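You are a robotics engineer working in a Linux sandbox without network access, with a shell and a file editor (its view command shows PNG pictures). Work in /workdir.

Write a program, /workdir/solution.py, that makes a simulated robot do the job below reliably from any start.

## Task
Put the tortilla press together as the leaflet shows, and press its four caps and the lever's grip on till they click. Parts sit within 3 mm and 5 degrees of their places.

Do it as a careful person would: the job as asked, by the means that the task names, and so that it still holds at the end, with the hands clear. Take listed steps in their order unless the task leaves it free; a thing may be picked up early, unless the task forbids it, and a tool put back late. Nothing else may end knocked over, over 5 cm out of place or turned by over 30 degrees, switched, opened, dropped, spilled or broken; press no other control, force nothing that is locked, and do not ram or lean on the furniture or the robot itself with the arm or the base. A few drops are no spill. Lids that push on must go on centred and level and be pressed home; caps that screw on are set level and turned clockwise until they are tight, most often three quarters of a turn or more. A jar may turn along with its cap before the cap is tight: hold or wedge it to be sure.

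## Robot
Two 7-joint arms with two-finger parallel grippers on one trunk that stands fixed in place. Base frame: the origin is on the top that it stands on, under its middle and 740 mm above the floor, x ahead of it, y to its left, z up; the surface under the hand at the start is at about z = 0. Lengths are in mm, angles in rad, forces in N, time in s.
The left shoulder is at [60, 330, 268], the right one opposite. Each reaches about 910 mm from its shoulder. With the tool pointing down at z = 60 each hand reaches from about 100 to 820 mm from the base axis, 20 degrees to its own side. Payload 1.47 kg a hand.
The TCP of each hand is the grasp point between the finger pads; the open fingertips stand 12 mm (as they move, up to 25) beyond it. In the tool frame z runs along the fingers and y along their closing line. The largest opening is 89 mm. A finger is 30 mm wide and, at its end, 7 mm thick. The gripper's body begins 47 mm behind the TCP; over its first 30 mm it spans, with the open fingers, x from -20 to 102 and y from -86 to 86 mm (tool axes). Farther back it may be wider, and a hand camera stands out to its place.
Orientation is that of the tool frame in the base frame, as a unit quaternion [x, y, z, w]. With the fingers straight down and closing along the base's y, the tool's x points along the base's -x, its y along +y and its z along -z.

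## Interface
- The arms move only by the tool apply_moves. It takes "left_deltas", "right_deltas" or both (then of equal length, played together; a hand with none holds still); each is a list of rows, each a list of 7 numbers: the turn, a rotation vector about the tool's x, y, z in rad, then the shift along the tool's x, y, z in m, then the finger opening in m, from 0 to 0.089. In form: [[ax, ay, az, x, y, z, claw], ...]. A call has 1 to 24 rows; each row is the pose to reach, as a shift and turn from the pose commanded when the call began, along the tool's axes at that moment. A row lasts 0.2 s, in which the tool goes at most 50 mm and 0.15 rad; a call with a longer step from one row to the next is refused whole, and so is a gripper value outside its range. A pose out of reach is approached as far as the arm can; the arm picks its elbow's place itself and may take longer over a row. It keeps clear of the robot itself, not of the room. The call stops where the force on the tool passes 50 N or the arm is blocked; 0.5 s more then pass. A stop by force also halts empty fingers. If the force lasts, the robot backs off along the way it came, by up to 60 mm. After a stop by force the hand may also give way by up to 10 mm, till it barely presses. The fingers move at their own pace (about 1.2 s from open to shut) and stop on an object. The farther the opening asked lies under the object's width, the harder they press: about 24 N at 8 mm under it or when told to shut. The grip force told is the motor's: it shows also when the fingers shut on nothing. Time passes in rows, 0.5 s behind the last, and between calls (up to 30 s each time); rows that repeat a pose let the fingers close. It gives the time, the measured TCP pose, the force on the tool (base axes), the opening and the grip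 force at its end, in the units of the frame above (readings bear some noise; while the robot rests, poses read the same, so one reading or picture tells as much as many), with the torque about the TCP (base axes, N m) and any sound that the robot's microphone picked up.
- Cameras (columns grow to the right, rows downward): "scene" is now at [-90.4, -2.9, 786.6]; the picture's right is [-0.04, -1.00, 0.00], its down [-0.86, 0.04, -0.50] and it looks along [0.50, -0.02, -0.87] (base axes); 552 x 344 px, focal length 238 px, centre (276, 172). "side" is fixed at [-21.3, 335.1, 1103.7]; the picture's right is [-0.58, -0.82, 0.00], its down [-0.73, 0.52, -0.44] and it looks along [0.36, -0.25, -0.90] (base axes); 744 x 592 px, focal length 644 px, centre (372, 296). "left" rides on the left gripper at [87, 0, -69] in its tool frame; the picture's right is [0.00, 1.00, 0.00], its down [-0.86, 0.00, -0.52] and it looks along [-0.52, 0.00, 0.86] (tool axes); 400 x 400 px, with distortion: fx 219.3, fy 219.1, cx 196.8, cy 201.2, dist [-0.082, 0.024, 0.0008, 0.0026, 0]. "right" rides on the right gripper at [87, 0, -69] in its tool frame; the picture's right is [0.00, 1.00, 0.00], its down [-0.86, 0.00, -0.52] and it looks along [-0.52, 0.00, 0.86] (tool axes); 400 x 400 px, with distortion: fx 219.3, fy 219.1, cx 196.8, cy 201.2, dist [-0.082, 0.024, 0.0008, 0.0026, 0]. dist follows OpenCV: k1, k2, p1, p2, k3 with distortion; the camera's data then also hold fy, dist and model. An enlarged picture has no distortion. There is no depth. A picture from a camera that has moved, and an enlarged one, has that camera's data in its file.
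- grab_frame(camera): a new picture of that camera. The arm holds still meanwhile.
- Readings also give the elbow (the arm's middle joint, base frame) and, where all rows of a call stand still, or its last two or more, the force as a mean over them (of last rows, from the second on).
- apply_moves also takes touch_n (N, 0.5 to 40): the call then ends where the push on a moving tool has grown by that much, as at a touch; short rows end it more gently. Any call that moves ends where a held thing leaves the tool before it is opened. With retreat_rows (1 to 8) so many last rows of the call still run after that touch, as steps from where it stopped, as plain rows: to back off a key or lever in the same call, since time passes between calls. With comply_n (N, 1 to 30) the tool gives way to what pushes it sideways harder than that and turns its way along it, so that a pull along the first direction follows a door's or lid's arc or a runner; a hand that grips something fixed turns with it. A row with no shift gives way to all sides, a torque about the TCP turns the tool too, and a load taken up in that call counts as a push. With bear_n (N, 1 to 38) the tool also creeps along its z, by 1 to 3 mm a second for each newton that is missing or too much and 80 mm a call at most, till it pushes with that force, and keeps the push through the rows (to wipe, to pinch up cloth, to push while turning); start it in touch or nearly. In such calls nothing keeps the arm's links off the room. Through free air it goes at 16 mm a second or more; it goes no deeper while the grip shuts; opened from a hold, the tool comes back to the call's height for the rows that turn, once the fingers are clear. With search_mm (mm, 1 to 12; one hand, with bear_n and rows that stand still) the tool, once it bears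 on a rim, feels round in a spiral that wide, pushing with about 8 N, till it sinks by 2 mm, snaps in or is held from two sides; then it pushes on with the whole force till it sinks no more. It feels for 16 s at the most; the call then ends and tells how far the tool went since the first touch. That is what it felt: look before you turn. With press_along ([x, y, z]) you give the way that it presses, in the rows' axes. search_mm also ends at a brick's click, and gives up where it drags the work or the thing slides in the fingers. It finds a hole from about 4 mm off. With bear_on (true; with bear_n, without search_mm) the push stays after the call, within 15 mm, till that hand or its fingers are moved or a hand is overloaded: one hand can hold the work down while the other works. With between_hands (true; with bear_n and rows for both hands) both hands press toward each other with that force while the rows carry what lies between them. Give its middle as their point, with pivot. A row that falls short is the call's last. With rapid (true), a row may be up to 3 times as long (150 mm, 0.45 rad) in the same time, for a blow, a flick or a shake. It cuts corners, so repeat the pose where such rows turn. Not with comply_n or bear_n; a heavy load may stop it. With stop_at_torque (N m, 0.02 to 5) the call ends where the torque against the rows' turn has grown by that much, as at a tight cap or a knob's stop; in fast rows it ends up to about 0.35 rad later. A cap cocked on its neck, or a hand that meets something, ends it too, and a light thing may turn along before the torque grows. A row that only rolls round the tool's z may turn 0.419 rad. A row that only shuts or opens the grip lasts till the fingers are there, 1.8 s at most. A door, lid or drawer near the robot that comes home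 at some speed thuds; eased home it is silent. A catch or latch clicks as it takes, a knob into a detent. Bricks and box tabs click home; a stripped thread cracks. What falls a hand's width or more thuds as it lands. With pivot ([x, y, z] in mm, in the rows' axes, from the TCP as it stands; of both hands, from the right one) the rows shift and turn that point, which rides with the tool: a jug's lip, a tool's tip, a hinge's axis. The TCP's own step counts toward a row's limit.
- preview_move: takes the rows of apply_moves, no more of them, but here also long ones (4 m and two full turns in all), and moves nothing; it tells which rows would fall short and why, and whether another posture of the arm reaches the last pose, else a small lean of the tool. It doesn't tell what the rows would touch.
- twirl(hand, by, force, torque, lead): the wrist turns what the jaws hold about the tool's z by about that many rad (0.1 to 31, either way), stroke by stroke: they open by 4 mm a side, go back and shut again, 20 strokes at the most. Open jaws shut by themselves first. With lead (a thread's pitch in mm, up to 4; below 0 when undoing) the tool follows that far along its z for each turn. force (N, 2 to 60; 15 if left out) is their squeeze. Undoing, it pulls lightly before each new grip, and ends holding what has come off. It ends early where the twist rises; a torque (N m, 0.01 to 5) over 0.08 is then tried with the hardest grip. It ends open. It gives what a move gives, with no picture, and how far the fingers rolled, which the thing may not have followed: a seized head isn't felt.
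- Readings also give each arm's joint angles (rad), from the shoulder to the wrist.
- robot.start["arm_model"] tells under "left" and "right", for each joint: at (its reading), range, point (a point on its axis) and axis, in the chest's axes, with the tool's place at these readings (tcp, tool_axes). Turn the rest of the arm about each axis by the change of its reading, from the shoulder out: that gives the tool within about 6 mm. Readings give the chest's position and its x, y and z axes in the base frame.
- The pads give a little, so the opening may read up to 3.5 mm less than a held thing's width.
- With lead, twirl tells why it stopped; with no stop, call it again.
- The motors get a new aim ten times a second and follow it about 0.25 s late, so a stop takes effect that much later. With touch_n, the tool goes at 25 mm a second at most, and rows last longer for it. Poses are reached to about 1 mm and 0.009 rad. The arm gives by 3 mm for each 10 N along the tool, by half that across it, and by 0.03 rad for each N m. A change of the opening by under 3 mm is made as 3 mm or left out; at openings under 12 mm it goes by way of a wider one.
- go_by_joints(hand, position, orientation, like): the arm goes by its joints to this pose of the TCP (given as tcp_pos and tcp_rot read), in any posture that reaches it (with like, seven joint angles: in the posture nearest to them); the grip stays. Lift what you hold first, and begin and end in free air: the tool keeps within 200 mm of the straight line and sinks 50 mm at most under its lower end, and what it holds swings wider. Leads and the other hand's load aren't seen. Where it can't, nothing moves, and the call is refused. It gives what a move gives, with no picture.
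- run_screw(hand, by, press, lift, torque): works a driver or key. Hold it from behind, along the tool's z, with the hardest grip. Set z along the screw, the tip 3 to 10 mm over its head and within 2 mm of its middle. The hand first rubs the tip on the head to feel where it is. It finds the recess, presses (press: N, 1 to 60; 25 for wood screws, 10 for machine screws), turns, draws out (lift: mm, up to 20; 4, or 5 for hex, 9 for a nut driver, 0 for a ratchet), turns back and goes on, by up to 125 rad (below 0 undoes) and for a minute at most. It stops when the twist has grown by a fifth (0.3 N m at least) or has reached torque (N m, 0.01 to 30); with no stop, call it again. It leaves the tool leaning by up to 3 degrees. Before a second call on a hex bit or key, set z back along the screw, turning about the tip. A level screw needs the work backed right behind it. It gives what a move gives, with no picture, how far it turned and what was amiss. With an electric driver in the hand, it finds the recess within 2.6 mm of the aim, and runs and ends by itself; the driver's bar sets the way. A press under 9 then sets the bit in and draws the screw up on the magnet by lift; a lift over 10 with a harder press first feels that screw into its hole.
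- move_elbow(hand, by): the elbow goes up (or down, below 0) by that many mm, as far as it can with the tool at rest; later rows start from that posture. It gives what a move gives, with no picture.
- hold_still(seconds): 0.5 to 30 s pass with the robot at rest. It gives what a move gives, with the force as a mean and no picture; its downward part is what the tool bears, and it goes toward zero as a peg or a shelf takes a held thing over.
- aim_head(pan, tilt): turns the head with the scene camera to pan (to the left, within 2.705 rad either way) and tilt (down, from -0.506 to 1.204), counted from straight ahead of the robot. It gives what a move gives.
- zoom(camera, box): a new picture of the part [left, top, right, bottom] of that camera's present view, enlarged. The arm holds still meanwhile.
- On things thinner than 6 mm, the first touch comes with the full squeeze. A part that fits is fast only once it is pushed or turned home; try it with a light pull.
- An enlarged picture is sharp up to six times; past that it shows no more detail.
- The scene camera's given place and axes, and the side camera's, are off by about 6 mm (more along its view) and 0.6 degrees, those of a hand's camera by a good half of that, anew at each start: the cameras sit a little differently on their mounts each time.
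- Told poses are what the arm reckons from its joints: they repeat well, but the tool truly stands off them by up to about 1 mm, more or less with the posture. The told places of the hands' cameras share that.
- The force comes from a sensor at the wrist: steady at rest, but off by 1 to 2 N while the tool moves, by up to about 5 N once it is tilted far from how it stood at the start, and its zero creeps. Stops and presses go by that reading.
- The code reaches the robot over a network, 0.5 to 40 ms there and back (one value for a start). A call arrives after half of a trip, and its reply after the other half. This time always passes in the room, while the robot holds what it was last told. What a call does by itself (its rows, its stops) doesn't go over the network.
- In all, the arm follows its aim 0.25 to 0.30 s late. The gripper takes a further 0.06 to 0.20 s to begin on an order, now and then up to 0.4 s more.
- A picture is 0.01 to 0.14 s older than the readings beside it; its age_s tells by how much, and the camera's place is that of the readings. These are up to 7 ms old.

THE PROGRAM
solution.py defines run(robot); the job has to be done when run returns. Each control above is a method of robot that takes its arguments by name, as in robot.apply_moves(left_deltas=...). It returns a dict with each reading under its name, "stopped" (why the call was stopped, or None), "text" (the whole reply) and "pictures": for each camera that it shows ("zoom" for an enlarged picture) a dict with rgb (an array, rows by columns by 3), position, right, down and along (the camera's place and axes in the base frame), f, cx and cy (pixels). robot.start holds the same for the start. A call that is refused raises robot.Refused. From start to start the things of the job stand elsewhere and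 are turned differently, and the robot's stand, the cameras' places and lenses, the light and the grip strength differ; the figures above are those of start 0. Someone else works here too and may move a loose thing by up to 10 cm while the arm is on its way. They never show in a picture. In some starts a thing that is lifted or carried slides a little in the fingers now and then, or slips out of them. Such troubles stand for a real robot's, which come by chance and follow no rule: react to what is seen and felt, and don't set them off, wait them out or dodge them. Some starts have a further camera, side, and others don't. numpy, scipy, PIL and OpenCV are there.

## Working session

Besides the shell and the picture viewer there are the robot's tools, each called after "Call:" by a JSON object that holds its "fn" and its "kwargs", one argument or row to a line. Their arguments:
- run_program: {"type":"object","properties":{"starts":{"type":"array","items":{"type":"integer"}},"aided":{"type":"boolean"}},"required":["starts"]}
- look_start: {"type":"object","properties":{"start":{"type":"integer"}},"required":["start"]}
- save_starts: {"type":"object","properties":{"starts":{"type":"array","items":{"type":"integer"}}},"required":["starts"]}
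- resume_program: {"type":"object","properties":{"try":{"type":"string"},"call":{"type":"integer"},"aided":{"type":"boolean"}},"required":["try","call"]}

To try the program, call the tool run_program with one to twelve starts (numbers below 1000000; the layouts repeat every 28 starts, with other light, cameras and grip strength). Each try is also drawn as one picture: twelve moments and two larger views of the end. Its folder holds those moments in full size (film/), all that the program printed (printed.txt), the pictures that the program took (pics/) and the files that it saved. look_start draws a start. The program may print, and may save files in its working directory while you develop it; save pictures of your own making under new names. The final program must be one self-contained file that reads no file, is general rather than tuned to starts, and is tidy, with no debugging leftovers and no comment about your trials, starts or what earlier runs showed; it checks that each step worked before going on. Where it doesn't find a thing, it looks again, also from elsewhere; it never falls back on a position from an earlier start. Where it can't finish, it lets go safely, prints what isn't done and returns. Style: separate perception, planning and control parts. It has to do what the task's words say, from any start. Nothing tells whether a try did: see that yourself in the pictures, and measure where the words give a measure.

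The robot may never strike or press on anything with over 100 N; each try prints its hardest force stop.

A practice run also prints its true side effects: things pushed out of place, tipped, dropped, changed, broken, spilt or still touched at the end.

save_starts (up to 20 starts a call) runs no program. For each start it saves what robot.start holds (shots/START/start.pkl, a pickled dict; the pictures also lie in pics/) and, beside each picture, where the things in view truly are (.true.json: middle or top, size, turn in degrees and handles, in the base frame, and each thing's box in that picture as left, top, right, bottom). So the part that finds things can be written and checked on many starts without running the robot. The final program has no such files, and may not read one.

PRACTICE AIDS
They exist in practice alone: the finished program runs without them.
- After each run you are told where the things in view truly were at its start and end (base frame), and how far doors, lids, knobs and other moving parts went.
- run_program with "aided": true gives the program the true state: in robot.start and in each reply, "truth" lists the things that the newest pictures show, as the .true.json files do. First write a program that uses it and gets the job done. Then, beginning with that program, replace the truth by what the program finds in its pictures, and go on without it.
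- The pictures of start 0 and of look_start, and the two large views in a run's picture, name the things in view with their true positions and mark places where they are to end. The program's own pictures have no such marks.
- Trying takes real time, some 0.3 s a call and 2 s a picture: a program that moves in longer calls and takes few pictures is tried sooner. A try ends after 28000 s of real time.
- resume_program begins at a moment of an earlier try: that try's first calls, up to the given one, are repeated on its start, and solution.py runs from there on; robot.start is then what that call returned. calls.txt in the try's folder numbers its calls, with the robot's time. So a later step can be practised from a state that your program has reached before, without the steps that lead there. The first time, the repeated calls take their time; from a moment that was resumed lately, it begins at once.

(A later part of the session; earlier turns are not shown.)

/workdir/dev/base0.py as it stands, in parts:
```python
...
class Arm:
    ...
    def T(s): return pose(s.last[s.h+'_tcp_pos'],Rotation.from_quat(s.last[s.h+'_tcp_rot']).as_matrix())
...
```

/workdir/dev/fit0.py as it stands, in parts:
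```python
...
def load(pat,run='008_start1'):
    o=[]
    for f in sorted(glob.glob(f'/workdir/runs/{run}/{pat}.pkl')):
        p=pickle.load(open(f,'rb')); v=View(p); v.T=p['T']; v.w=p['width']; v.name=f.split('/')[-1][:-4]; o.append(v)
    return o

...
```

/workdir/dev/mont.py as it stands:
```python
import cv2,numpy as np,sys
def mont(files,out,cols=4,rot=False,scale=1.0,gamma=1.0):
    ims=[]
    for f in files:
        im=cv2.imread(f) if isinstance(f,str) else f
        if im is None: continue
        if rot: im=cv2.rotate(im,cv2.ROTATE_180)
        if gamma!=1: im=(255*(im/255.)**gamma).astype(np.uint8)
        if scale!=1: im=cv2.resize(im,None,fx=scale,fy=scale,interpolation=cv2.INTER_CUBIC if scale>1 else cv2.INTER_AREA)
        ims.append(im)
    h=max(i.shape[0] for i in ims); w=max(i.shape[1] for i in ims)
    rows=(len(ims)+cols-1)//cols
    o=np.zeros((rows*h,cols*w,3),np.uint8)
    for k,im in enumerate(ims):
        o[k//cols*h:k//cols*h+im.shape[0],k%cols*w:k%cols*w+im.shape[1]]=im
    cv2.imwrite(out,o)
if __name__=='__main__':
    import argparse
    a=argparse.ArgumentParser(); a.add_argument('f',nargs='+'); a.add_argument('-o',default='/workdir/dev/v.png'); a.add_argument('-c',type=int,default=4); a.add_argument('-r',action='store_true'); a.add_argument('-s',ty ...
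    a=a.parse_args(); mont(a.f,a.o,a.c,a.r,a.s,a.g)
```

View /workdir/dev/v.png

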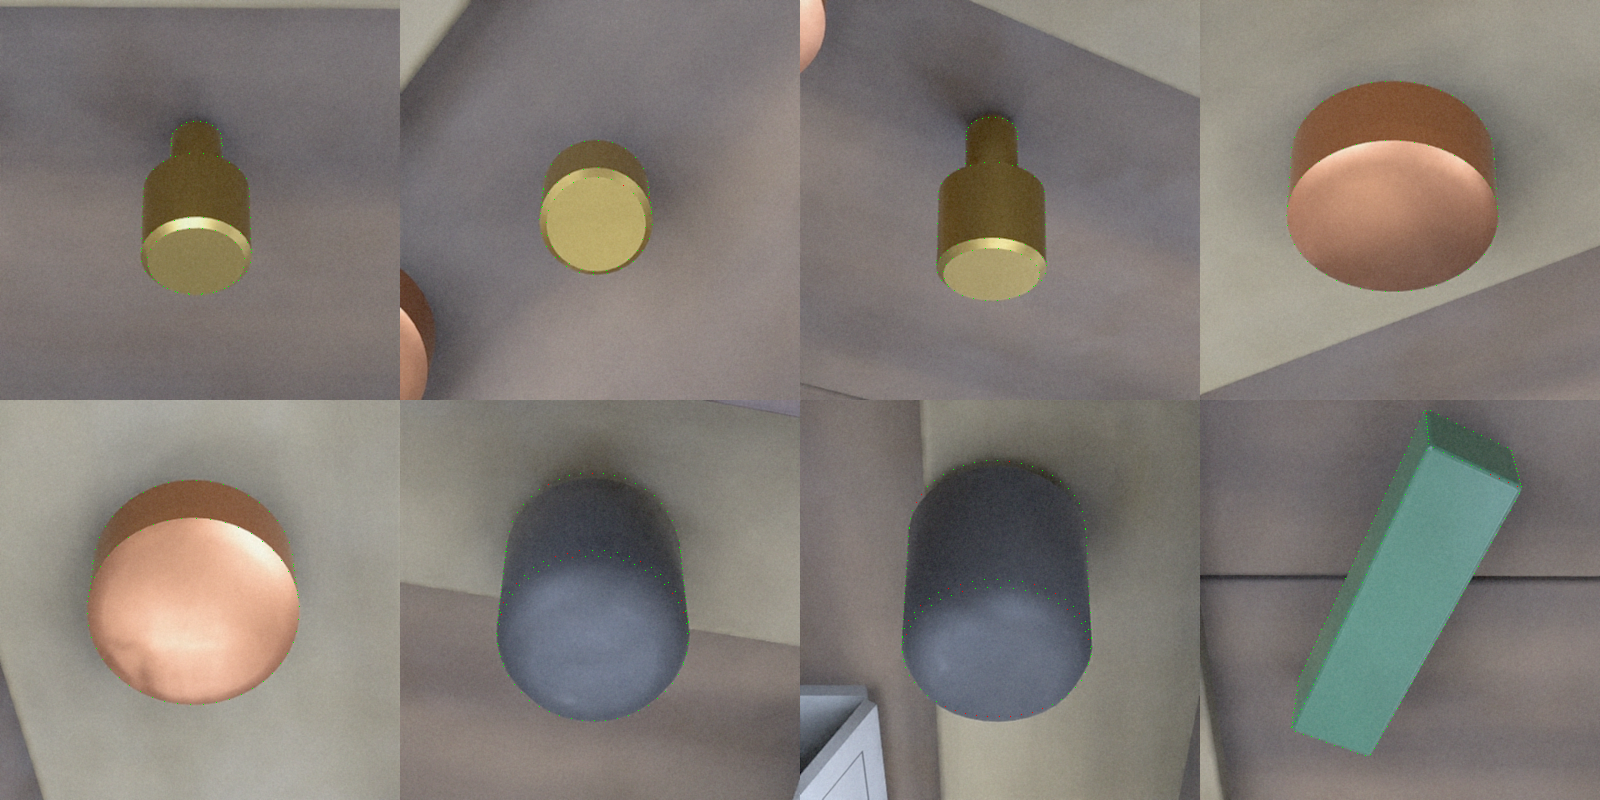

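```bash
cd /workdir
cat > dev/tri.py <<'E'
import pickle,numpy as np,cv2
from mont import mont
def ray(p,u,v):
    d=p['along']+p['right']*(u-p['cx'])/p['f']+p['down']*(v-p['cy'])/p['f']; return p['position'],d/np.linalg.norm(d)
def tri(*rs):
    A=0;b=0
    for o,d in rs: M=np.eye(3)-np.outer(d,d); A=A+M; b=b+M@o
    return np.linalg.solve(A,b).round()
def atz(r,z): return (r[0]+r[1]*(z-r[0][2])/r[1][2]).round()
def aty(r,y): return (r[0]+r[1]*(y-r[0][1])/r[1][1]).round()
def atx(r,x): return (r[0]+r[1]*(x-r[0][0])/r[1][0]).round()
S=lambda s,c:pickle.load(open(f'shots/{s}/start.pkl','rb'))['pictures'][c]
s0,s1=S(0,'side'),S(1,'side'); print(s0['position'],s1['position'])
print('bracket',tri(ray(s0,526,411),ray(s1,465,380)),tri(ray(s0,504,428),ray(s1,429,391)),'ring',tri(ray(s0,585,501),ray(s1,480,500)))
print('leaflet0 bottom',atz(ray(s0,97,400),0),'top right',atz(ray(s0,233,141),265))
L=pickle.load(open('runs/005_start1/l0.pkl','rb'))
h0=pickle.load(open('runs/006_start1/h0.pkl','rb')); h2=pickle.load(open('runs/006_start1/h2.pkl','rb'));h1=pickle.load(open('runs/006_start1/h1.pkl','rb'))
for z in (440,460,480,500): print(z,'sill right',atz(ray(h0,551,317),z),atz(ray(h0,300,265),z),'wall junction',atz(ray(h0,180,207),z),'front',atz(ray(h2,480,174),z),atz(ray(h2,82,145),z),atz(ray(h2,470,168),z))
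print('holder',atz(ray(s1,533,245),28),atz(ray(s1,521,237),28),atz(ray(s1,544,252),28))
ims=[pickle.load(open(f'runs/008_start1/{n}.pkl','rb'))['rgb'][:,:,::-1] for n in('park','fing89')]
ims[1]=cv2.resize(ims[1][80:280,100:300],None,fx=1.72,fy=1.72)
mont(ims,'dev/v.png',2,gamma=.7)
E
python3 dev/tri.py
```

```text
[ -21.3  335.1 1103.7] [  76.4  109.4 1155.8]
bracket [ 73. -19. 119.] [ 71.  30. 132.] ring [-76.   8. 142.]
leaflet0 bottom [530. 539.   0.] top right [673. 122. 265.]
440 sill right [-489. -535.  440.] [ -61. -545.  440.] wall junction [ 320. -688.  440.] front [ 746. -428.  440.] [698. 894. 440.] [ 782. -415.  440.]
460 sill right [-472. -514.  460.] [ -64. -523.  460.] wall junction [ 297. -659.  460.] front [ 705. -405.  460.] [659. 850. 460.] [ 739. -392.  460.]
480 sill right [-454. -492.  480.] [ -68. -501.  480.] wall junction [ 275. -629.  480.] front [ 663. -382.  480.] [620. 805. 480.] [ 696. -370.  480.]
500 sill right [-436. -470.  500.] [ -71. -478.  500.] wall junction [ 252. -600.  500.] front [ 622. -360.  500.] [581. 760. 500.] [ 652. -348.  500.]
holder [ 239. -179.   28.] [ 255. -166.   28.] [ 225. -191.   28.]
```

View /workdir/dev/v.png

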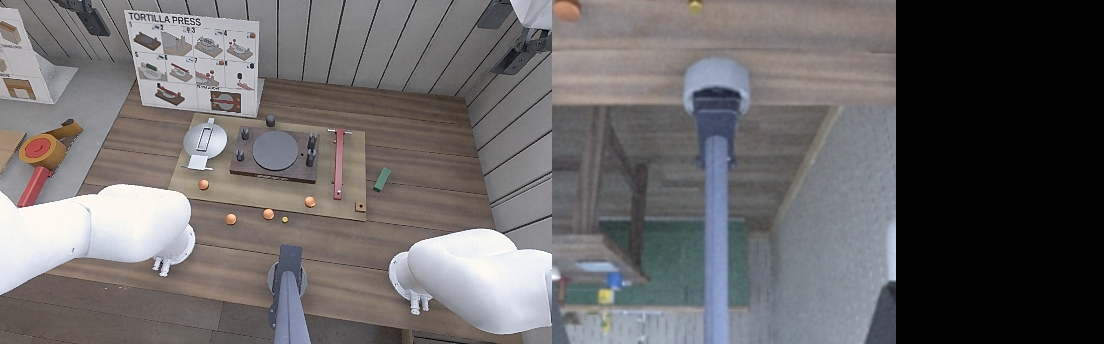

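```bash
cd /workdir
mkdir -p src; python3 - <<'E'
import pickle,numpy as np
from scipy.spatial.transform import Rotation as R
for s in (0,1,5,9,17):
    d=pickle.load(open(f'shots/{s}/start.pkl','rb'))
    for h in ('left','right'):
        p=d['pictures'][h]; M=R.from_quat(d[h+'_tcp_rot']).as_matrix()
        print(s,h,(M.T@(p['position']-d[h+'_tcp_pos'])).round(1),(M.T@p['along']).round(4),(M.T@p['right']).round(4),p['f'],p['cx'],p['cy'],p['dist'][:2],p['rgb'].shape,d['pictures']['scene']['f'],d['pictures']['scene']['rgb'].shape)
E
cat > src/1_geometry.py <<'E'
"""Puts the tortilla press together as its leaflet shows.

Sections: geometry, perception, planning, control and the job itself.
Lengths are in mm, angles in rad, forces in N; poses are 4 x 4 matrices in the base frame.
"""
import functools
import itertools

import cv2
import numpy as np
from scipy.spatial.transform import Rotation

# ======================================================================================
# Geometry: poses, solids and the shapes of the parts
# ======================================================================================

X, Y, Z = np.eye(3)
ORIGIN = np.zeros(3)
rad = np.radians
norm = np.linalg.norm


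def rot(vector):
    return cv2.Rodrigues(np.asarray(vector, float))[0]


def rotvec(matrix):
    return Rotation.from_matrix(matrix).as_rotvec()


def unit(vector):
    return vector / norm(vector, axis=-1, keepdims=True)


def angle(a, b):
    return float(np.arccos(np.clip(unit(a) @ unit(b), -1, 1)))


def heading(yaw):
    return np.array([np.cos(yaw), np.sin(yaw), 0.0])


def circle(count):
    return np.arange(count) * 2 * np.pi / count


def pose(position=ORIGIN, rotation=np.eye(3)):
    result = np.eye(4)
    result[:3, :3], result[:3, 3] = rotation, position
    return result


def level(position, yaw=0.0):
    return pose(position, rot(Z * yaw))


def inverse(frame):
    return pose(-frame[:3, :3].T @ frame[:3, 3], frame[:3, :3].T)


def carry(frame, points):
    """Points given in the frame, told in the frame's parent."""
    return np.asarray(points) @ frame[:3, :3].T + frame[:3, 3]


def shifted(frame, shift):
    return pose(frame[:3, 3] + shift, frame[:3, :3])


def turned(frame, turn, pivot):
    rotation = rot(turn)
    return pose(pivot + rotation @ (frame[:3, 3] - pivot), rotation @ frame[:3, :3])


def between(start, end, share):
    turn = rotvec(end[:3, :3] @ start[:3, :3].T)
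    return pose(start[:3, 3] + share * (end[:3, 3] - start[:3, 3]), rot(share * turn) @ start[:3, :3])


def swing(a, b):
    """The shortest turn that takes direction a to direction b."""
    axis = np.cross(a, b)
    if norm(axis) < 1e-9:
        axis = np.cross(a, X if abs(a[0]) < 0.9 else Y)
    return unit(axis) * angle(a, b)


def pointing_down(yaw=0.0, pitch=0.0):
    """A tool orientation; its camera looks toward yaw, and pitch leans the tool that way."""
    return rot(Z * yaw) @ rot(Y * pitch) @ np.diag([-1.0, 1.0, -1.0])


def spread(low, high, step):
    count = max(1, int(round((high - low) / step)))
    return low + (np.arange(count) + 0.5) * (high - low) / count


def slab_span(low, high, start, rays):
    rays = np.where(np.abs(rays) < 1e-9, 1e-9, rays)
    a, b = (low - start) / rays, (high - start) / rays
    return np.minimum(a, b), np.maximum(a, b)


def signed_distance(excess):
    return norm(np.maximum(excess, 0), axis=1) + np.minimum(excess.max(1), 0)


class Box:
    """A cuboid, given by its ranges along x, y and z."""

    def __init__(self, *ranges):
        self.low, self.high = np.sort(np.array(ranges, float), axis=1).T

    def distance(self, points):
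        return signed_distance(np.maximum(self.low - points, points - self.high))

    def span(self, eye, rays, margin):
        """Where rays from the eye enter and leave the solid, in units of their length."""
        enter, leave = slab_span(self.low - margin, self.high + margin, eye, rays)
        return enter.max(1), leave.min(1)

    def surface(self, step):
        ticks = [np.linspace(a, b, 1 + int(np.ceil((b - a) / step))) for a, b in zip(self.low, self.high)]
        points = np.array(list(itertools.product(*ticks)))
        return points[self.distance(points) > -1e-6]

    def edges(self, eye, step):
        """Points on the edges that face the eye, and the edges' directions there."""
        sides = np.array([self.low, self.high])
        facing = np.array([eye < self.low, eye > self.high])
        for along, a, b in itertools.product(range(3), (0, 1), (0, 1)):
            i, j = (along + 1) % 3, (along + 2) % 3
            if facing[a, i] or facing[b, j]:
                ticks = spread(self.low[along], self.high[along], step)
                points = np.empty((len(ticks), 3))
                points[:, along], points[:, i], points[:, j] = ticks, sides[a, i], sides[b, j]
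                yield points, np.broadcast_to(np.eye(3)[along], points.shape)


class Lathe:
    """A convex body of revolution. Its profile lists (radius, height) from the bottom up;
    the rings named in soft are rounded and show only in outline."""

    def __init__(self, profile, at=ORIGIN, axis=Z, soft=()):
        self.radii, self.heights = np.array(profile, float).T
        self.radius, self.soft = self.radii.max(), soft
        self.frame = pose(at, rot(swing(Z, axis)))
        self.into = inverse(self.frame)
        corners = carry(self.frame, [[-self.radius, -self.radius, self.heights[0]],
                                     [self.radius, self.radius, self.heights[-1]]])
        self.low, self.high = corners.min(0), corners.max(0)

    def distance(self, points):
        x, y, z = carry(self.into, points).T
        along = np.maximum(self.heights[0] - z, z - self.heights[-1])
        return signed_distance(np.c_[np.hypot(x, y) - self.radius, along])

    def span(self, eye, rays, margin):
        eye, rays = carry(self.into, eye), rays @ self.frame[:3, :3]
        if self.heights[-1] - self.heights[0] < 1e-6:
            return np.ones(len(rays)), np.zeros(len(rays))
        a, b = (rays[:, :2] ** 2).sum(1) + 1e-12, rays[:, :2] @ eye[:2]
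        square = b * b - a * (eye[:2] @ eye[:2] - (self.radius + margin) ** 2)
        root = np.sqrt(np.maximum(square, 0))
        enter, leave = slab_span(self.heights[0] - margin, self.heights[-1] + margin, eye[2], rays[:, 2])
        return np.maximum(enter, (-b - root) / a), np.where(square > 0, np.minimum(leave, (root - b) / a), -1)

    def surface(self, step):
        low, high = self.heights[0], self.heights[-1]
        turns = circle(max(12, int(2 * np.pi * self.radius / step)))
        return carry(self.frame, [heading(turn) * self.radius + Z * height for turn in turns
                                  for height in np.linspace(low, high, 1 + int(np.ceil((high - low) / step)))])

    def edges(self, eye, step):
        for points, directions in self.own_edges(carry(self.into, eye), step):
            yield carry(self.frame, points), directions @ self.frame[:3, :3].T

    def own_edges(self, eye, step):
        radii, heights = self.radii, self.heights
        wider, higher = np.diff(radii), np.diff(heights)
        limit = higher * radii[:-1] + wider * (eye[2] - heights[:-1])
        turns = circle(max(12, int(2 * np.pi * self.radius / step)))
        outward = np.c_[np.cos(turns), np.sin(turns), 0 * turns]
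        facing = np.pad(higher[:, None] * (outward @ eye) > limit[:, None], ((1, 1), (0, 0)))
        for ring in np.flatnonzero(radii):
            below, above = facing[ring], facing[ring + 1]
            seen = outward[below != above if ring in self.soft else below | above]
            yield seen * radii[ring] + Z * heights[ring], np.c_[-seen[:, 1], seen[:, 0], seen[:, 2]]
        for band in np.flatnonzero(higher > 2):
            cosine = limit[band] / (higher[band] * np.hypot(*eye[:2]) + 1e-9)
            for side in (-1, 1) if abs(cosine) < 1 else ():
                out = heading(np.arctan2(eye[1], eye[0]) + side * np.arccos(cosine))
                line = out * wider[band] + Z * higher[band]
                points = out * radii[band] + Z * heights[band] + spread(0, 1, step / norm(line))[:, None] * line
                yield points, np.broadcast_to(unit(line), points.shape)


def rod(radius, low, high, chamfer=0.0, **placing):
    top = [(radius, high - chamfer), (radius - chamfer, high)] if chamfer else [(radius, high)]
    return Lathe([(0, low), (radius, low), *top, (0, high)], **placing)


def bore(radius, at=ORIGIN, axis=Z):
    """The rim of a hole that opens toward axis."""
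    return Lathe([(radius, 0), (0, 0)], at, axis)


class Shape:
    """A rigid body made of solids."""

    def __init__(self, *solids):
        self.solids = solids
        self.low = np.min([solid.low for solid in solids], axis=0)
        self.high = np.max([solid.high for solid in solids], axis=0)
        self.bounds = Box(*zip(self.low, self.high))
        self.centre, self.radius = (self.low + self.high) / 2, norm(self.high - self.low) / 2

    @functools.cached_property
    def surface(self):
        return np.vstack([solid.surface(max(4.0, self.radius / 12)) for solid in self.solids])


def blocked(solid, eye, points, margin):
    enter, leave = solid.span(eye, points - eye, margin)
    return (enter < leave) & (enter < 1) & (leave > 0)


class Thing:
    """A shape at a pose."""

    def __init__(self, kind, frame, shape=None):
        self.kind, self.pose, self.shape = kind, frame, shape or SHAPES[kind]

    def at(self, frame):
        return Thing(self.kind, frame, self.shape)

    @property
    def centre(self):
        return carry(self.pose, self.shape.centre)

    @property
    def axis(self):
        return self.pose[:3, 2]

    @property
    def surface(self):
        return carry(self.pose, self.shape.surface)

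    def distance(self, points, within=40.0):
        """Signed distances of the points; those over `within` may come out too small."""
        own = carry(inverse(self.pose), points)
        result = self.shape.bounds.distance(own)
        near = result < within
        if near.any():
            result[near] = np.min([solid.distance(own[near]) for solid in self.shape.solids], axis=0)
        return result

    def hides(self, eye, points, margin=-0.2):
        into = inverse(self.pose)
        eye, points = carry(into, eye), carry(into, points)
        if not blocked(self.shape.bounds, eye, points, margin).any():
            return np.zeros(len(points), bool)
        return np.any([blocked(solid, eye, points, margin) for solid in self.shape.solids], axis=0)


# Places on the base, whose origin lies under the middle of its plate, x toward the tall posts.
SHORT_POSTS = [np.array([-103.0, y, 66.0]) for y in (40, -40)]
TALL_POSTS = [np.array([110.0, y, 98.0]) for y in (30, -30)]
PIN_HOLE = np.array([85.0, 0.0, 30.0])
LEVER_PEG = np.array([-230.0, 0.0, 14.0])
BOARD_TOP = 12.0

SHAPES = {
    "base": Shape(Box((-130, 135), (-85, 85), (3, 30)), rod(72, 30, 42, 1), bore(4.5, PIN_HOLE),
                  *[rod(12, 30, top[2], 1.4, at=top * [1, 1, 0]) for top in SHORT_POSTS + TALL_POSTS]),
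    "leaf": Shape(rod(72, 0, 5.5), Box((-110, -60), (-26, 26), (0, 8)), Box((70, 92), (-9.7, 9.7), (0, 6)),
                  rod(3.5, -50, 50, at=(-103, 0, 4), axis=Y),
                  *[Box((-45, 45), (12.2 * side, 15.8 * side), (6, 18)) for side in (-1, 1)],
                  *[Box((41.2 * side, 45 * side), (-12.2, 12.2), (6, 18)) for side in (-1, 1)]),
    "lever": Shape(Box((-245, 9), (-10.8, 10.8), (0.3, 13.7)), Box((-7, 7), (-16.4, 16.4), (0.3, 13.7)),
                   rod(3.5, -41, 41, at=(0, 0, 7), axis=Y), rod(4, 14, 32, 1, at=LEVER_PEG * [1, 1, 0])),
    "block": Shape(Box((-39.8, 39.8), (-10.8, 10.8), (-10.8, 10.8))),
    "pin": Shape(Lathe([(0, 0), (3, 0), (4, 1.5), (4, 13)]), rod(8, 13, 27, 1)),
    "cap": Shape(Lathe([(0, 0), (15.5, 0), (15.5, 12.4), (13, 14), (0, 14)], soft=(3,)), bore(12.5, axis=-Z)),
    "grip": Shape(Lathe([(0, 0), (13, 0), (16, 3), (16, 32), (12, 36), (0, 36)], soft=(1, 2, 3, 4)),
                  bore(4.5, axis=-Z)),
    "board": Shape(Box((-160, 160), (-300, 300), (0, BOARD_TOP)), Box((-130, -100), (-298, -268), (BOARD_TOP, 28))),
    "leaflet": Shape(Box((0, 1), (-210, 210), (0, 299))),
}
LEAFLET_LEAN = rad(27.5)


def fingertip(opening):
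    """How far the fingertips stand beyond the TCP."""
    return float(np.interp(opening, (0, 20, 40, 60, 89), (25, 25, 23.5, 20.5, 12)))


@functools.lru_cache(maxsize=None)
def hand_shape(opening):
    """The gripper with its camera in the tool frame, for a whole number of mm of opening."""
    tip, inner = fingertip(opening), opening / 2
    elbow = np.interp(opening, (0, 20, 40, 60, 89), (52, 62, 71, 78, 87))
    solids = [Box((-27, 27), (-52, 52), (-90, -49)), Box((-37, 37), (-52, 52), (-150, -90)),
              Box((78, 112), (-13, 13), (-101, -67)), Box((37, 85), (-6, 6), (-130, -90)),
              Box((-57, -32), (-15, 15), (-124, -84))]
    for side in (-1, 1):
        solids += [Box((-15, 15), side * (inner + np.array([0, 7])), (tip - 40, tip)),
                   Box((-8.5, 8.5), side * (inner + np.array([7, 14])), (tip - 45, tip - 9)),
                   Box((-14, 14), side * np.array([min(inner, 22) + 4, inner + 18]), (-60, tip - 42)),
                   Box((-7, 7), side * np.array([inner + 18, inner + 34]), (-70, tip - 52)),
                   Box((-7, 7), side * np.array([inner + 30, elbow]), (-90, tip - 63))]
    return Shape(*solids)
E
python3 -c "exec(open('src/1_geometry.py').read())"
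```

```text
0 left [ 87.5   0.3 -69.6] [-0.5167 -0.0012  0.8562] [-2.1e-03  1.0e+00  1.0e-04] 219.3 196.8 201.2 [-0.082  0.024] (400, 400, 3) 238.0 (344, 552, 3)
0 right [ 86.    0.5 -70. ] [-5.17e-01 -6.00e-04  8.56e-01] [-1.2e-03  1.0e+00  1.0e-04] 219.3 196.8 201.2 [-0.082  0.024] (400, 400, 3) 238.0 (344, 552, 3)
1 left [ 86.9  -0.7 -70.1] [-0.5177 -0.001   0.8556] [-1.2e-03  1.0e+00  4.0e-04] 219.3 196.8 201.2 [-0.082  0.024] (400, 400, 3) 274.8 (344, 552, 3)
1 right [ 87.2   0.6 -70.3] [-0.5191  0.0012  0.8547] [ 5.0e-04  1.0e+00 -1.2e-03] 219.3 196.8 201.2 [-0.082  0.024] (400, 400, 3) 274.8 (344, 552, 3)
5 left [ 86.2   0.7 -69.3] [-5.164e-01 -2.000e-04  8.564e-01] [0.0012 1.     0.0011] 219.3 196.8 201.2 [-0.082  0.024] (400, 400, 3) 237.2 (344, 552, 3)
5 right [ 86.5  -0.9 -70.1] [-5.169e-01 -6.000e-04  8.561e-01] [0.0017 1.     0.0017] 219.3 196.8 201.2 [-0.082  0.024] (400, 400, 3) 237.2 (344, 552, 3)
9 left [ 86.    0.1 -69.7] [-5.178e-01 -7.000e-04  8.555e-01] [-0.0013  1.      0.    ] 219.3 196.8 201.2 [-0.082  0.024] (400, 400, 3) 205.3 (344, 552, 3)
9 right [ 87.3  -0.7 -70. ] [-0.5172  0.0011  0.8559] [-0.0011  1.     -0.0018] 219.3 196.8 201.2 [-0.082  0.024] (400, 400, 3) 205.3 (344, 552, 3)
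17 left [ 87.2  -0.5 -69.8] [-0.5172 -0.001   0.8559] [-2.0e-04  1.0e+00  1.1e-03] 219.3 196.8 201.2 [-0.082  0.024] (400, 400, 3) 225.3 (344, 552, 3)
17 right [ 86.6   0.6 -70.3] [-5.172e-01 -8.000e-04  8.558e-01] [-3.e-04  1.e+00  7.e-04] 219.3 196.8 201.2 [-0.082  0.024] (400, 400, 3) 225.3 (344, 552, 3)
```

```bash
cd /workdir && ls && cat src/1_geometry.py
```

```text
dev
pics
runs
shots
solution.py
src
start0
"""Puts the tortilla press together as its leaflet shows.

Sections: geometry, perception, planning, control and the job itself.
Lengths are in mm, angles in rad, forces in N; poses are 4 x 4 matrices in the base frame.
"""
import functools
import itertools

import cv2
import numpy as np
from scipy.spatial.transform import Rotation

# ======================================================================================
# Geometry: poses, solids and the shapes of the parts
# ======================================================================================

X, Y, Z = np.eye(3)
ORIGIN = np.zeros(3)
rad = np.radians
norm = np.linalg.norm


def rot(vector):
    return cv2.Rodrigues(np.asarray(vector, float))[0]


def rotvec(matrix):
    return Rotation.from_matrix(matrix).as_rotvec()


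def unit(vector):
    return vector / norm(vector, axis=-1, keepdims=True)


def angle(a, b):
    return float(np.arccos(np.clip(unit(a) @ unit(b), -1, 1)))


def heading(yaw):
    return np.array([np.cos(yaw), np.sin(yaw), 0.0])


def circle(count):
    return np.arange(count) * 2 * np.pi / count


def pose(position=ORIGIN, rotation=np.eye(3)):
    result = np.eye(4)
    result[:3, :3], result[:3, 3] = rotation, position
    return result


def level(position, yaw=0.0):
    return pose(position, rot(Z * yaw))


def inverse(frame):
    return pose(-frame[:3, :3].T @ frame[:3, 3], frame[:3, :3].T)


def carry(frame, points):
    """Points given in the frame, told in the frame's parent."""
    return np.asarray(points) @ frame[:3, :3].T + frame[:3, 3]


def shifted(frame, shift):
    return pose(frame[:3, 3] + shift, frame[:3, :3])


def turned(frame, turn, pivot):
    rotation = rot(turn)
    return pose(pivot + rotation @ (frame[:3, 3] - pivot), rotation @ frame[:3, :3])


def between(start, end, share):
    turn = rotvec(end[:3, :3] @ start[:3, :3].T)
    return pose(start[:3, 3] + share * (end[:3, 3] - start[:3, 3]), rot(share * turn) @ start[:3, :3])


def swing(a, b):
    """The shortest turn that takes direction a to direction b."""
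    axis = np.cross(a, b)
    if norm(axis) < 1e-9:
        axis = np.cross(a, X if abs(a[0]) < 0.9 else Y)
    return unit(axis) * angle(a, b)


def pointing_down(yaw=0.0, pitch=0.0):
    """A tool orientation; its camera looks toward yaw, and pitch leans the tool that way."""
    return rot(Z * yaw) @ rot(Y * pitch) @ np.diag([-1.0, 1.0, -1.0])


def spread(low, high, step):
    count = max(1, int(round((high - low) / step)))
    return low + (np.arange(count) + 0.5) * (high - low) / count


def slab_span(low, high, start, rays):
    rays = np.where(np.abs(rays) < 1e-9, 1e-9, rays)
    a, b = (low - start) / rays, (high - start) / rays
    return np.minimum(a, b), np.maximum(a, b)


def signed_distance(excess):
    return norm(np.maximum(excess, 0), axis=1) + np.minimum(excess.max(1), 0)


class Box:
    """A cuboid, given by its ranges along x, y and z."""

    def __init__(self, *ranges):
        self.low, self.high = np.sort(np.array(ranges, float), axis=1).T

    def distance(self, points):
        return signed_distance(np.maximum(self.low - points, points - self.high))

    def span(self, eye, rays, margin):
        """Where rays from the eye enter and leave the solid, in units of their length."""
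        enter, leave = slab_span(self.low - margin, self.high + margin, eye, rays)
        return enter.max(1), leave.min(1)

    def surface(self, step):
        ticks = [np.linspace(a, b, 1 + int(np.ceil((b - a) / step))) for a, b in zip(self.low, self.high)]
        points = np.array(list(itertools.product(*ticks)))
        return points[self.distance(points) > -1e-6]

    def edges(self, eye, step):
        """Points on the edges that face the eye, and the edges' directions there."""
        sides = np.array([self.low, self.high])
        facing = np.array([eye < self.low, eye > self.high])
        for along, a, b in itertools.product(range(3), (0, 1), (0, 1)):
            i, j = (along + 1) % 3, (along + 2) % 3
            if facing[a, i] or facing[b, j]:
                ticks = spread(self.low[along], self.high[along], step)
                points = np.empty((len(ticks), 3))
                points[:, along], points[:, i], points[:, j] = ticks, sides[a, i], sides[b, j]
                yield points, np.broadcast_to(np.eye(3)[along], points.shape)


class Lathe:
    """A convex body of revolution. Its profile lists (radius, height) from the bottom up;
    the rings named in soft are rounded and show only in outline."""

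    def __init__(self, profile, at=ORIGIN, axis=Z, soft=()):
        self.radii, self.heights = np.array(profile, float).T
        self.radius, self.soft = self.radii.max(), soft
        self.frame = pose(at, rot(swing(Z, axis)))
        self.into = inverse(self.frame)
        corners = carry(self.frame, [[-self.radius, -self.radius, self.heights[0]],
                                     [self.radius, self.radius, self.heights[-1]]])
        self.low, self.high = corners.min(0), corners.max(0)

    def distance(self, points):
        x, y, z = carry(self.into, points).T
        along = np.maximum(self.heights[0] - z, z - self.heights[-1])
        return signed_distance(np.c_[np.hypot(x, y) - self.radius, along])

    def span(self, eye, rays, margin):
        eye, rays = carry(self.into, eye), rays @ self.frame[:3, :3]
        if self.heights[-1] - self.heights[0] < 1e-6:
            return np.ones(len(rays)), np.zeros(len(rays))
        a, b = (rays[:, :2] ** 2).sum(1) + 1e-12, rays[:, :2] @ eye[:2]
        square = b * b - a * (eye[:2] @ eye[:2] - (self.radius + margin) ** 2)
        root = np.sqrt(np.maximum(square, 0))
        enter, leave = slab_span(self.heights[0] - margin, self.heights[-1] + margin, eye[2], rays[:, 2])
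        return np.maximum(enter, (-b - root) / a), np.where(square > 0, np.minimum(leave, (root - b) / a), -1)

    def surface(self, step):
        low, high = self.heights[0], self.heights[-1]
        turns = circle(max(12, int(2 * np.pi * self.radius / step)))
        return carry(self.frame, [heading(turn) * self.radius + Z * height for turn in turns
                                  for height in np.linspace(low, high, 1 + int(np.ceil((high - low) / step)))])

    def edges(self, eye, step):
        for points, directions in self.own_edges(carry(self.into, eye), step):
            yield carry(self.frame, points), directions @ self.frame[:3, :3].T

    def own_edges(self, eye, step):
        radii, heights = self.radii, self.heights
        wider, higher = np.diff(radii), np.diff(heights)
        limit = higher * radii[:-1] + wider * (eye[2] - heights[:-1])
        turns = circle(max(12, int(2 * np.pi * self.radius / step)))
        outward = np.c_[np.cos(turns), np.sin(turns), 0 * turns]
        facing = np.pad(higher[:, None] * (outward @ eye) > limit[:, None], ((1, 1), (0, 0)))
        for ring in np.flatnonzero(radii):
            below, above = facing[ring], facing[ring + 1]
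            seen = outward[below != above if ring in self.soft else below | above]
            yield seen * radii[ring] + Z * heights[ring], np.c_[-seen[:, 1], seen[:, 0], seen[:, 2]]
        for band in np.flatnonzero(higher > 2):
            cosine = limit[band] / (higher[band] * np.hypot(*eye[:2]) + 1e-9)
            for side in (-1, 1) if abs(cosine) < 1 else ():
                out = heading(np.arctan2(eye[1], eye[0]) + side * np.arccos(cosine))
                line = out * wider[band] + Z * higher[band]
                points = out * radii[band] + Z * heights[band] + spread(0, 1, step / norm(line))[:, None] * line
                yield points, np.broadcast_to(unit(line), points.shape)


def rod(radius, low, high, chamfer=0.0, **placing):
    top = [(radius, high - chamfer), (radius - chamfer, high)] if chamfer else [(radius, high)]
    return Lathe([(0, low), (radius, low), *top, (0, high)], **placing)


def bore(radius, at=ORIGIN, axis=Z):
    """The rim of a hole that opens toward axis."""
    return Lathe([(radius, 0), (0, 0)], at, axis)


class Shape:
    """A rigid body made of solids."""

    def __init__(self, *solids):
        self.solids = solids
        self.low = np.min([solid.low for solid in solids], axis=0)
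        self.high = np.max([solid.high for solid in solids], axis=0)
        self.bounds = Box(*zip(self.low, self.high))
        self.centre, self.radius = (self.low + self.high) / 2, norm(self.high - self.low) / 2

    def surface(self):
        return np.vstack([solid.surface(max(4.0, self.radius / 12)) for solid in self.solids])


def blocked(solid, eye, points, margin):
    enter, leave = solid.span(eye, points - eye, margin)
    return (enter < leave) & (enter < 1) & (leave > 0)


class Thing:
    """A shape at a pose."""

    def __init__(self, kind, frame, shape=None):
        self.kind, self.pose, self.shape = kind, frame, shape or SHAPES[kind]

    def at(self, frame):
        return Thing(self.kind, frame, self.shape)

    @property
    def centre(self):
        return carry(self.pose, self.shape.centre)

    @property
    def axis(self):
        return self.pose[:3, 2]

    @property
    def surface(self):
        return carry(self.pose, self.shape.surface)

    def distance(self, points, within=40.0):
        """Signed distances of the points; those over `within` may come out too small."""
        own = carry(inverse(self.pose), points)
        result = self.shape.bounds.distance(own)
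        near = result < within
        if near.any():
            result[near] = np.min([solid.distance(own[near]) for solid in self.shape.solids], axis=0)
        return result

    def hides(self, eye, points, margin=-0.2):
        into = inverse(self.pose)
        eye, points = carry(into, eye), carry(into, points)
        if not blocked(self.shape.bounds, eye, points, margin).any():
            return np.zeros(len(points), bool)
        return np.any([blocked(solid, eye, points, margin) for solid in self.shape.solids], axis=0)


# Places on the base, whose origin lies under the middle of its plate, x toward the tall posts.
SHORT_POSTS = [np.array([-103.0, y, 66.0]) for y in (40, -40)]
TALL_POSTS = [np.array([110.0, y, 98.0]) for y in (30, -30)]
PIN_HOLE = np.array([85.0, 0.0, 30.0])
LEVER_PEG = np.array([-230.0, 0.0, 14.0])
BOARD_TOP = 12.0

SHAPES = {
    "base": Shape(Box((-130, 135), (-85, 85), (3, 30)), rod(72, 30, 42, 1), bore(4.5, PIN_HOLE),
                  *[rod(12, 30, top[2], 1.4, at=top * [1, 1, 0]) for top in SHORT_POSTS + TALL_POSTS]),
    "leaf": Shape(rod(72, 0, 5.5), Box((-110, -60), (-26, 26), (0, 8)), Box((70, 92), (-9.7, 9.7), (0, 6)),
                  rod(3.5, -50, 50, at=(-103, 0, 4), axis=Y),
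                  *[Box((-45, 45), (12.2 * side, 15.8 * side), (6, 18)) for side in (-1, 1)],
                  *[Box((41.2 * side, 45 * side), (-12.2, 12.2), (6, 18)) for side in (-1, 1)]),
    "lever": Shape(Box((-245, 9), (-10.8, 10.8), (0.3, 13.7)), Box((-7, 7), (-16.4, 16.4), (0.3, 13.7)),
                   rod(3.5, -41, 41, at=(0, 0, 7), axis=Y), rod(4, 14, 32, 1, at=LEVER_PEG * [1, 1, 0])),
    "block": Shape(Box((-39.8, 39.8), (-10.8, 10.8), (-10.8, 10.8))),
    "pin": Shape(Lathe([(0, 0), (3, 0), (4, 1.5), (4, 13)]), rod(8, 13, 27, 1)),
    "cap": Shape(Lathe([(0, 0), (15.5, 0), (15.5, 12.4), (13, 14), (0, 14)], soft=(3,)), bore(12.5, axis=-Z)),
    "grip": Shape(Lathe([(0, 0), (13, 0), (16, 3), (16, 32), (12, 36), (0, 36)], soft=(1, 2, 3, 4)),
                  bore(4.5, axis=-Z)),
    "board": Shape(Box((-160, 160), (-300, 300), (0, BOARD_TOP)), Box((-130, -100), (-298, -268), (BOARD_TOP, 28))),
    "leaflet": Shape(Box((0, 1), (-210, 210), (0, 299))),
}
LEAFLET_LEAN = rad(27.5)


def fingertip(opening):
    """How far the fingertips stand beyond the TCP."""
    return float(np.interp(opening, (0, 20, 40, 60, 89), (25, 25, 23.5, 20.5, 12)))


@functools.lru_cache(maxsize=None)
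def hand_shape(opening):
    """The gripper with its camera in the tool frame, for a whole number of mm of opening."""
    tip, inner = fingertip(opening), opening / 2
    elbow = np.interp(opening, (0, 20, 40, 60, 89), (52, 62, 71, 78, 87))
    solids = [Box((-27, 27), (-52, 52), (-90, -49)), Box((-37, 37), (-52, 52), (-150, -90)),
              Box((78, 112), (-13, 13), (-101, -67)), Box((37, 85), (-6, 6), (-130, -90)),
              Box((-57, -32), (-15, 15), (-124, -84))]
    for side in (-1, 1):
        solids += [Box((-15, 15), side * (inner + np.array([0, 7])), (tip - 40, tip)),
                   Box((-8.5, 8.5), side * (inner + np.array([7, 14])), (tip - 45, tip - 9)),
                   Box((-14, 14), side * np.array([min(inner, 22) + 4, inner + 18]), (-60, tip - 42)),
                   Box((-7, 7), side * np.array([inner + 18, inner + 34]), (-70, tip - 52)),
                   Box((-7, 7), side * np.array([inner + 30, elbow]), (-90, tip - 63))]
    return Shape(*solids)
```

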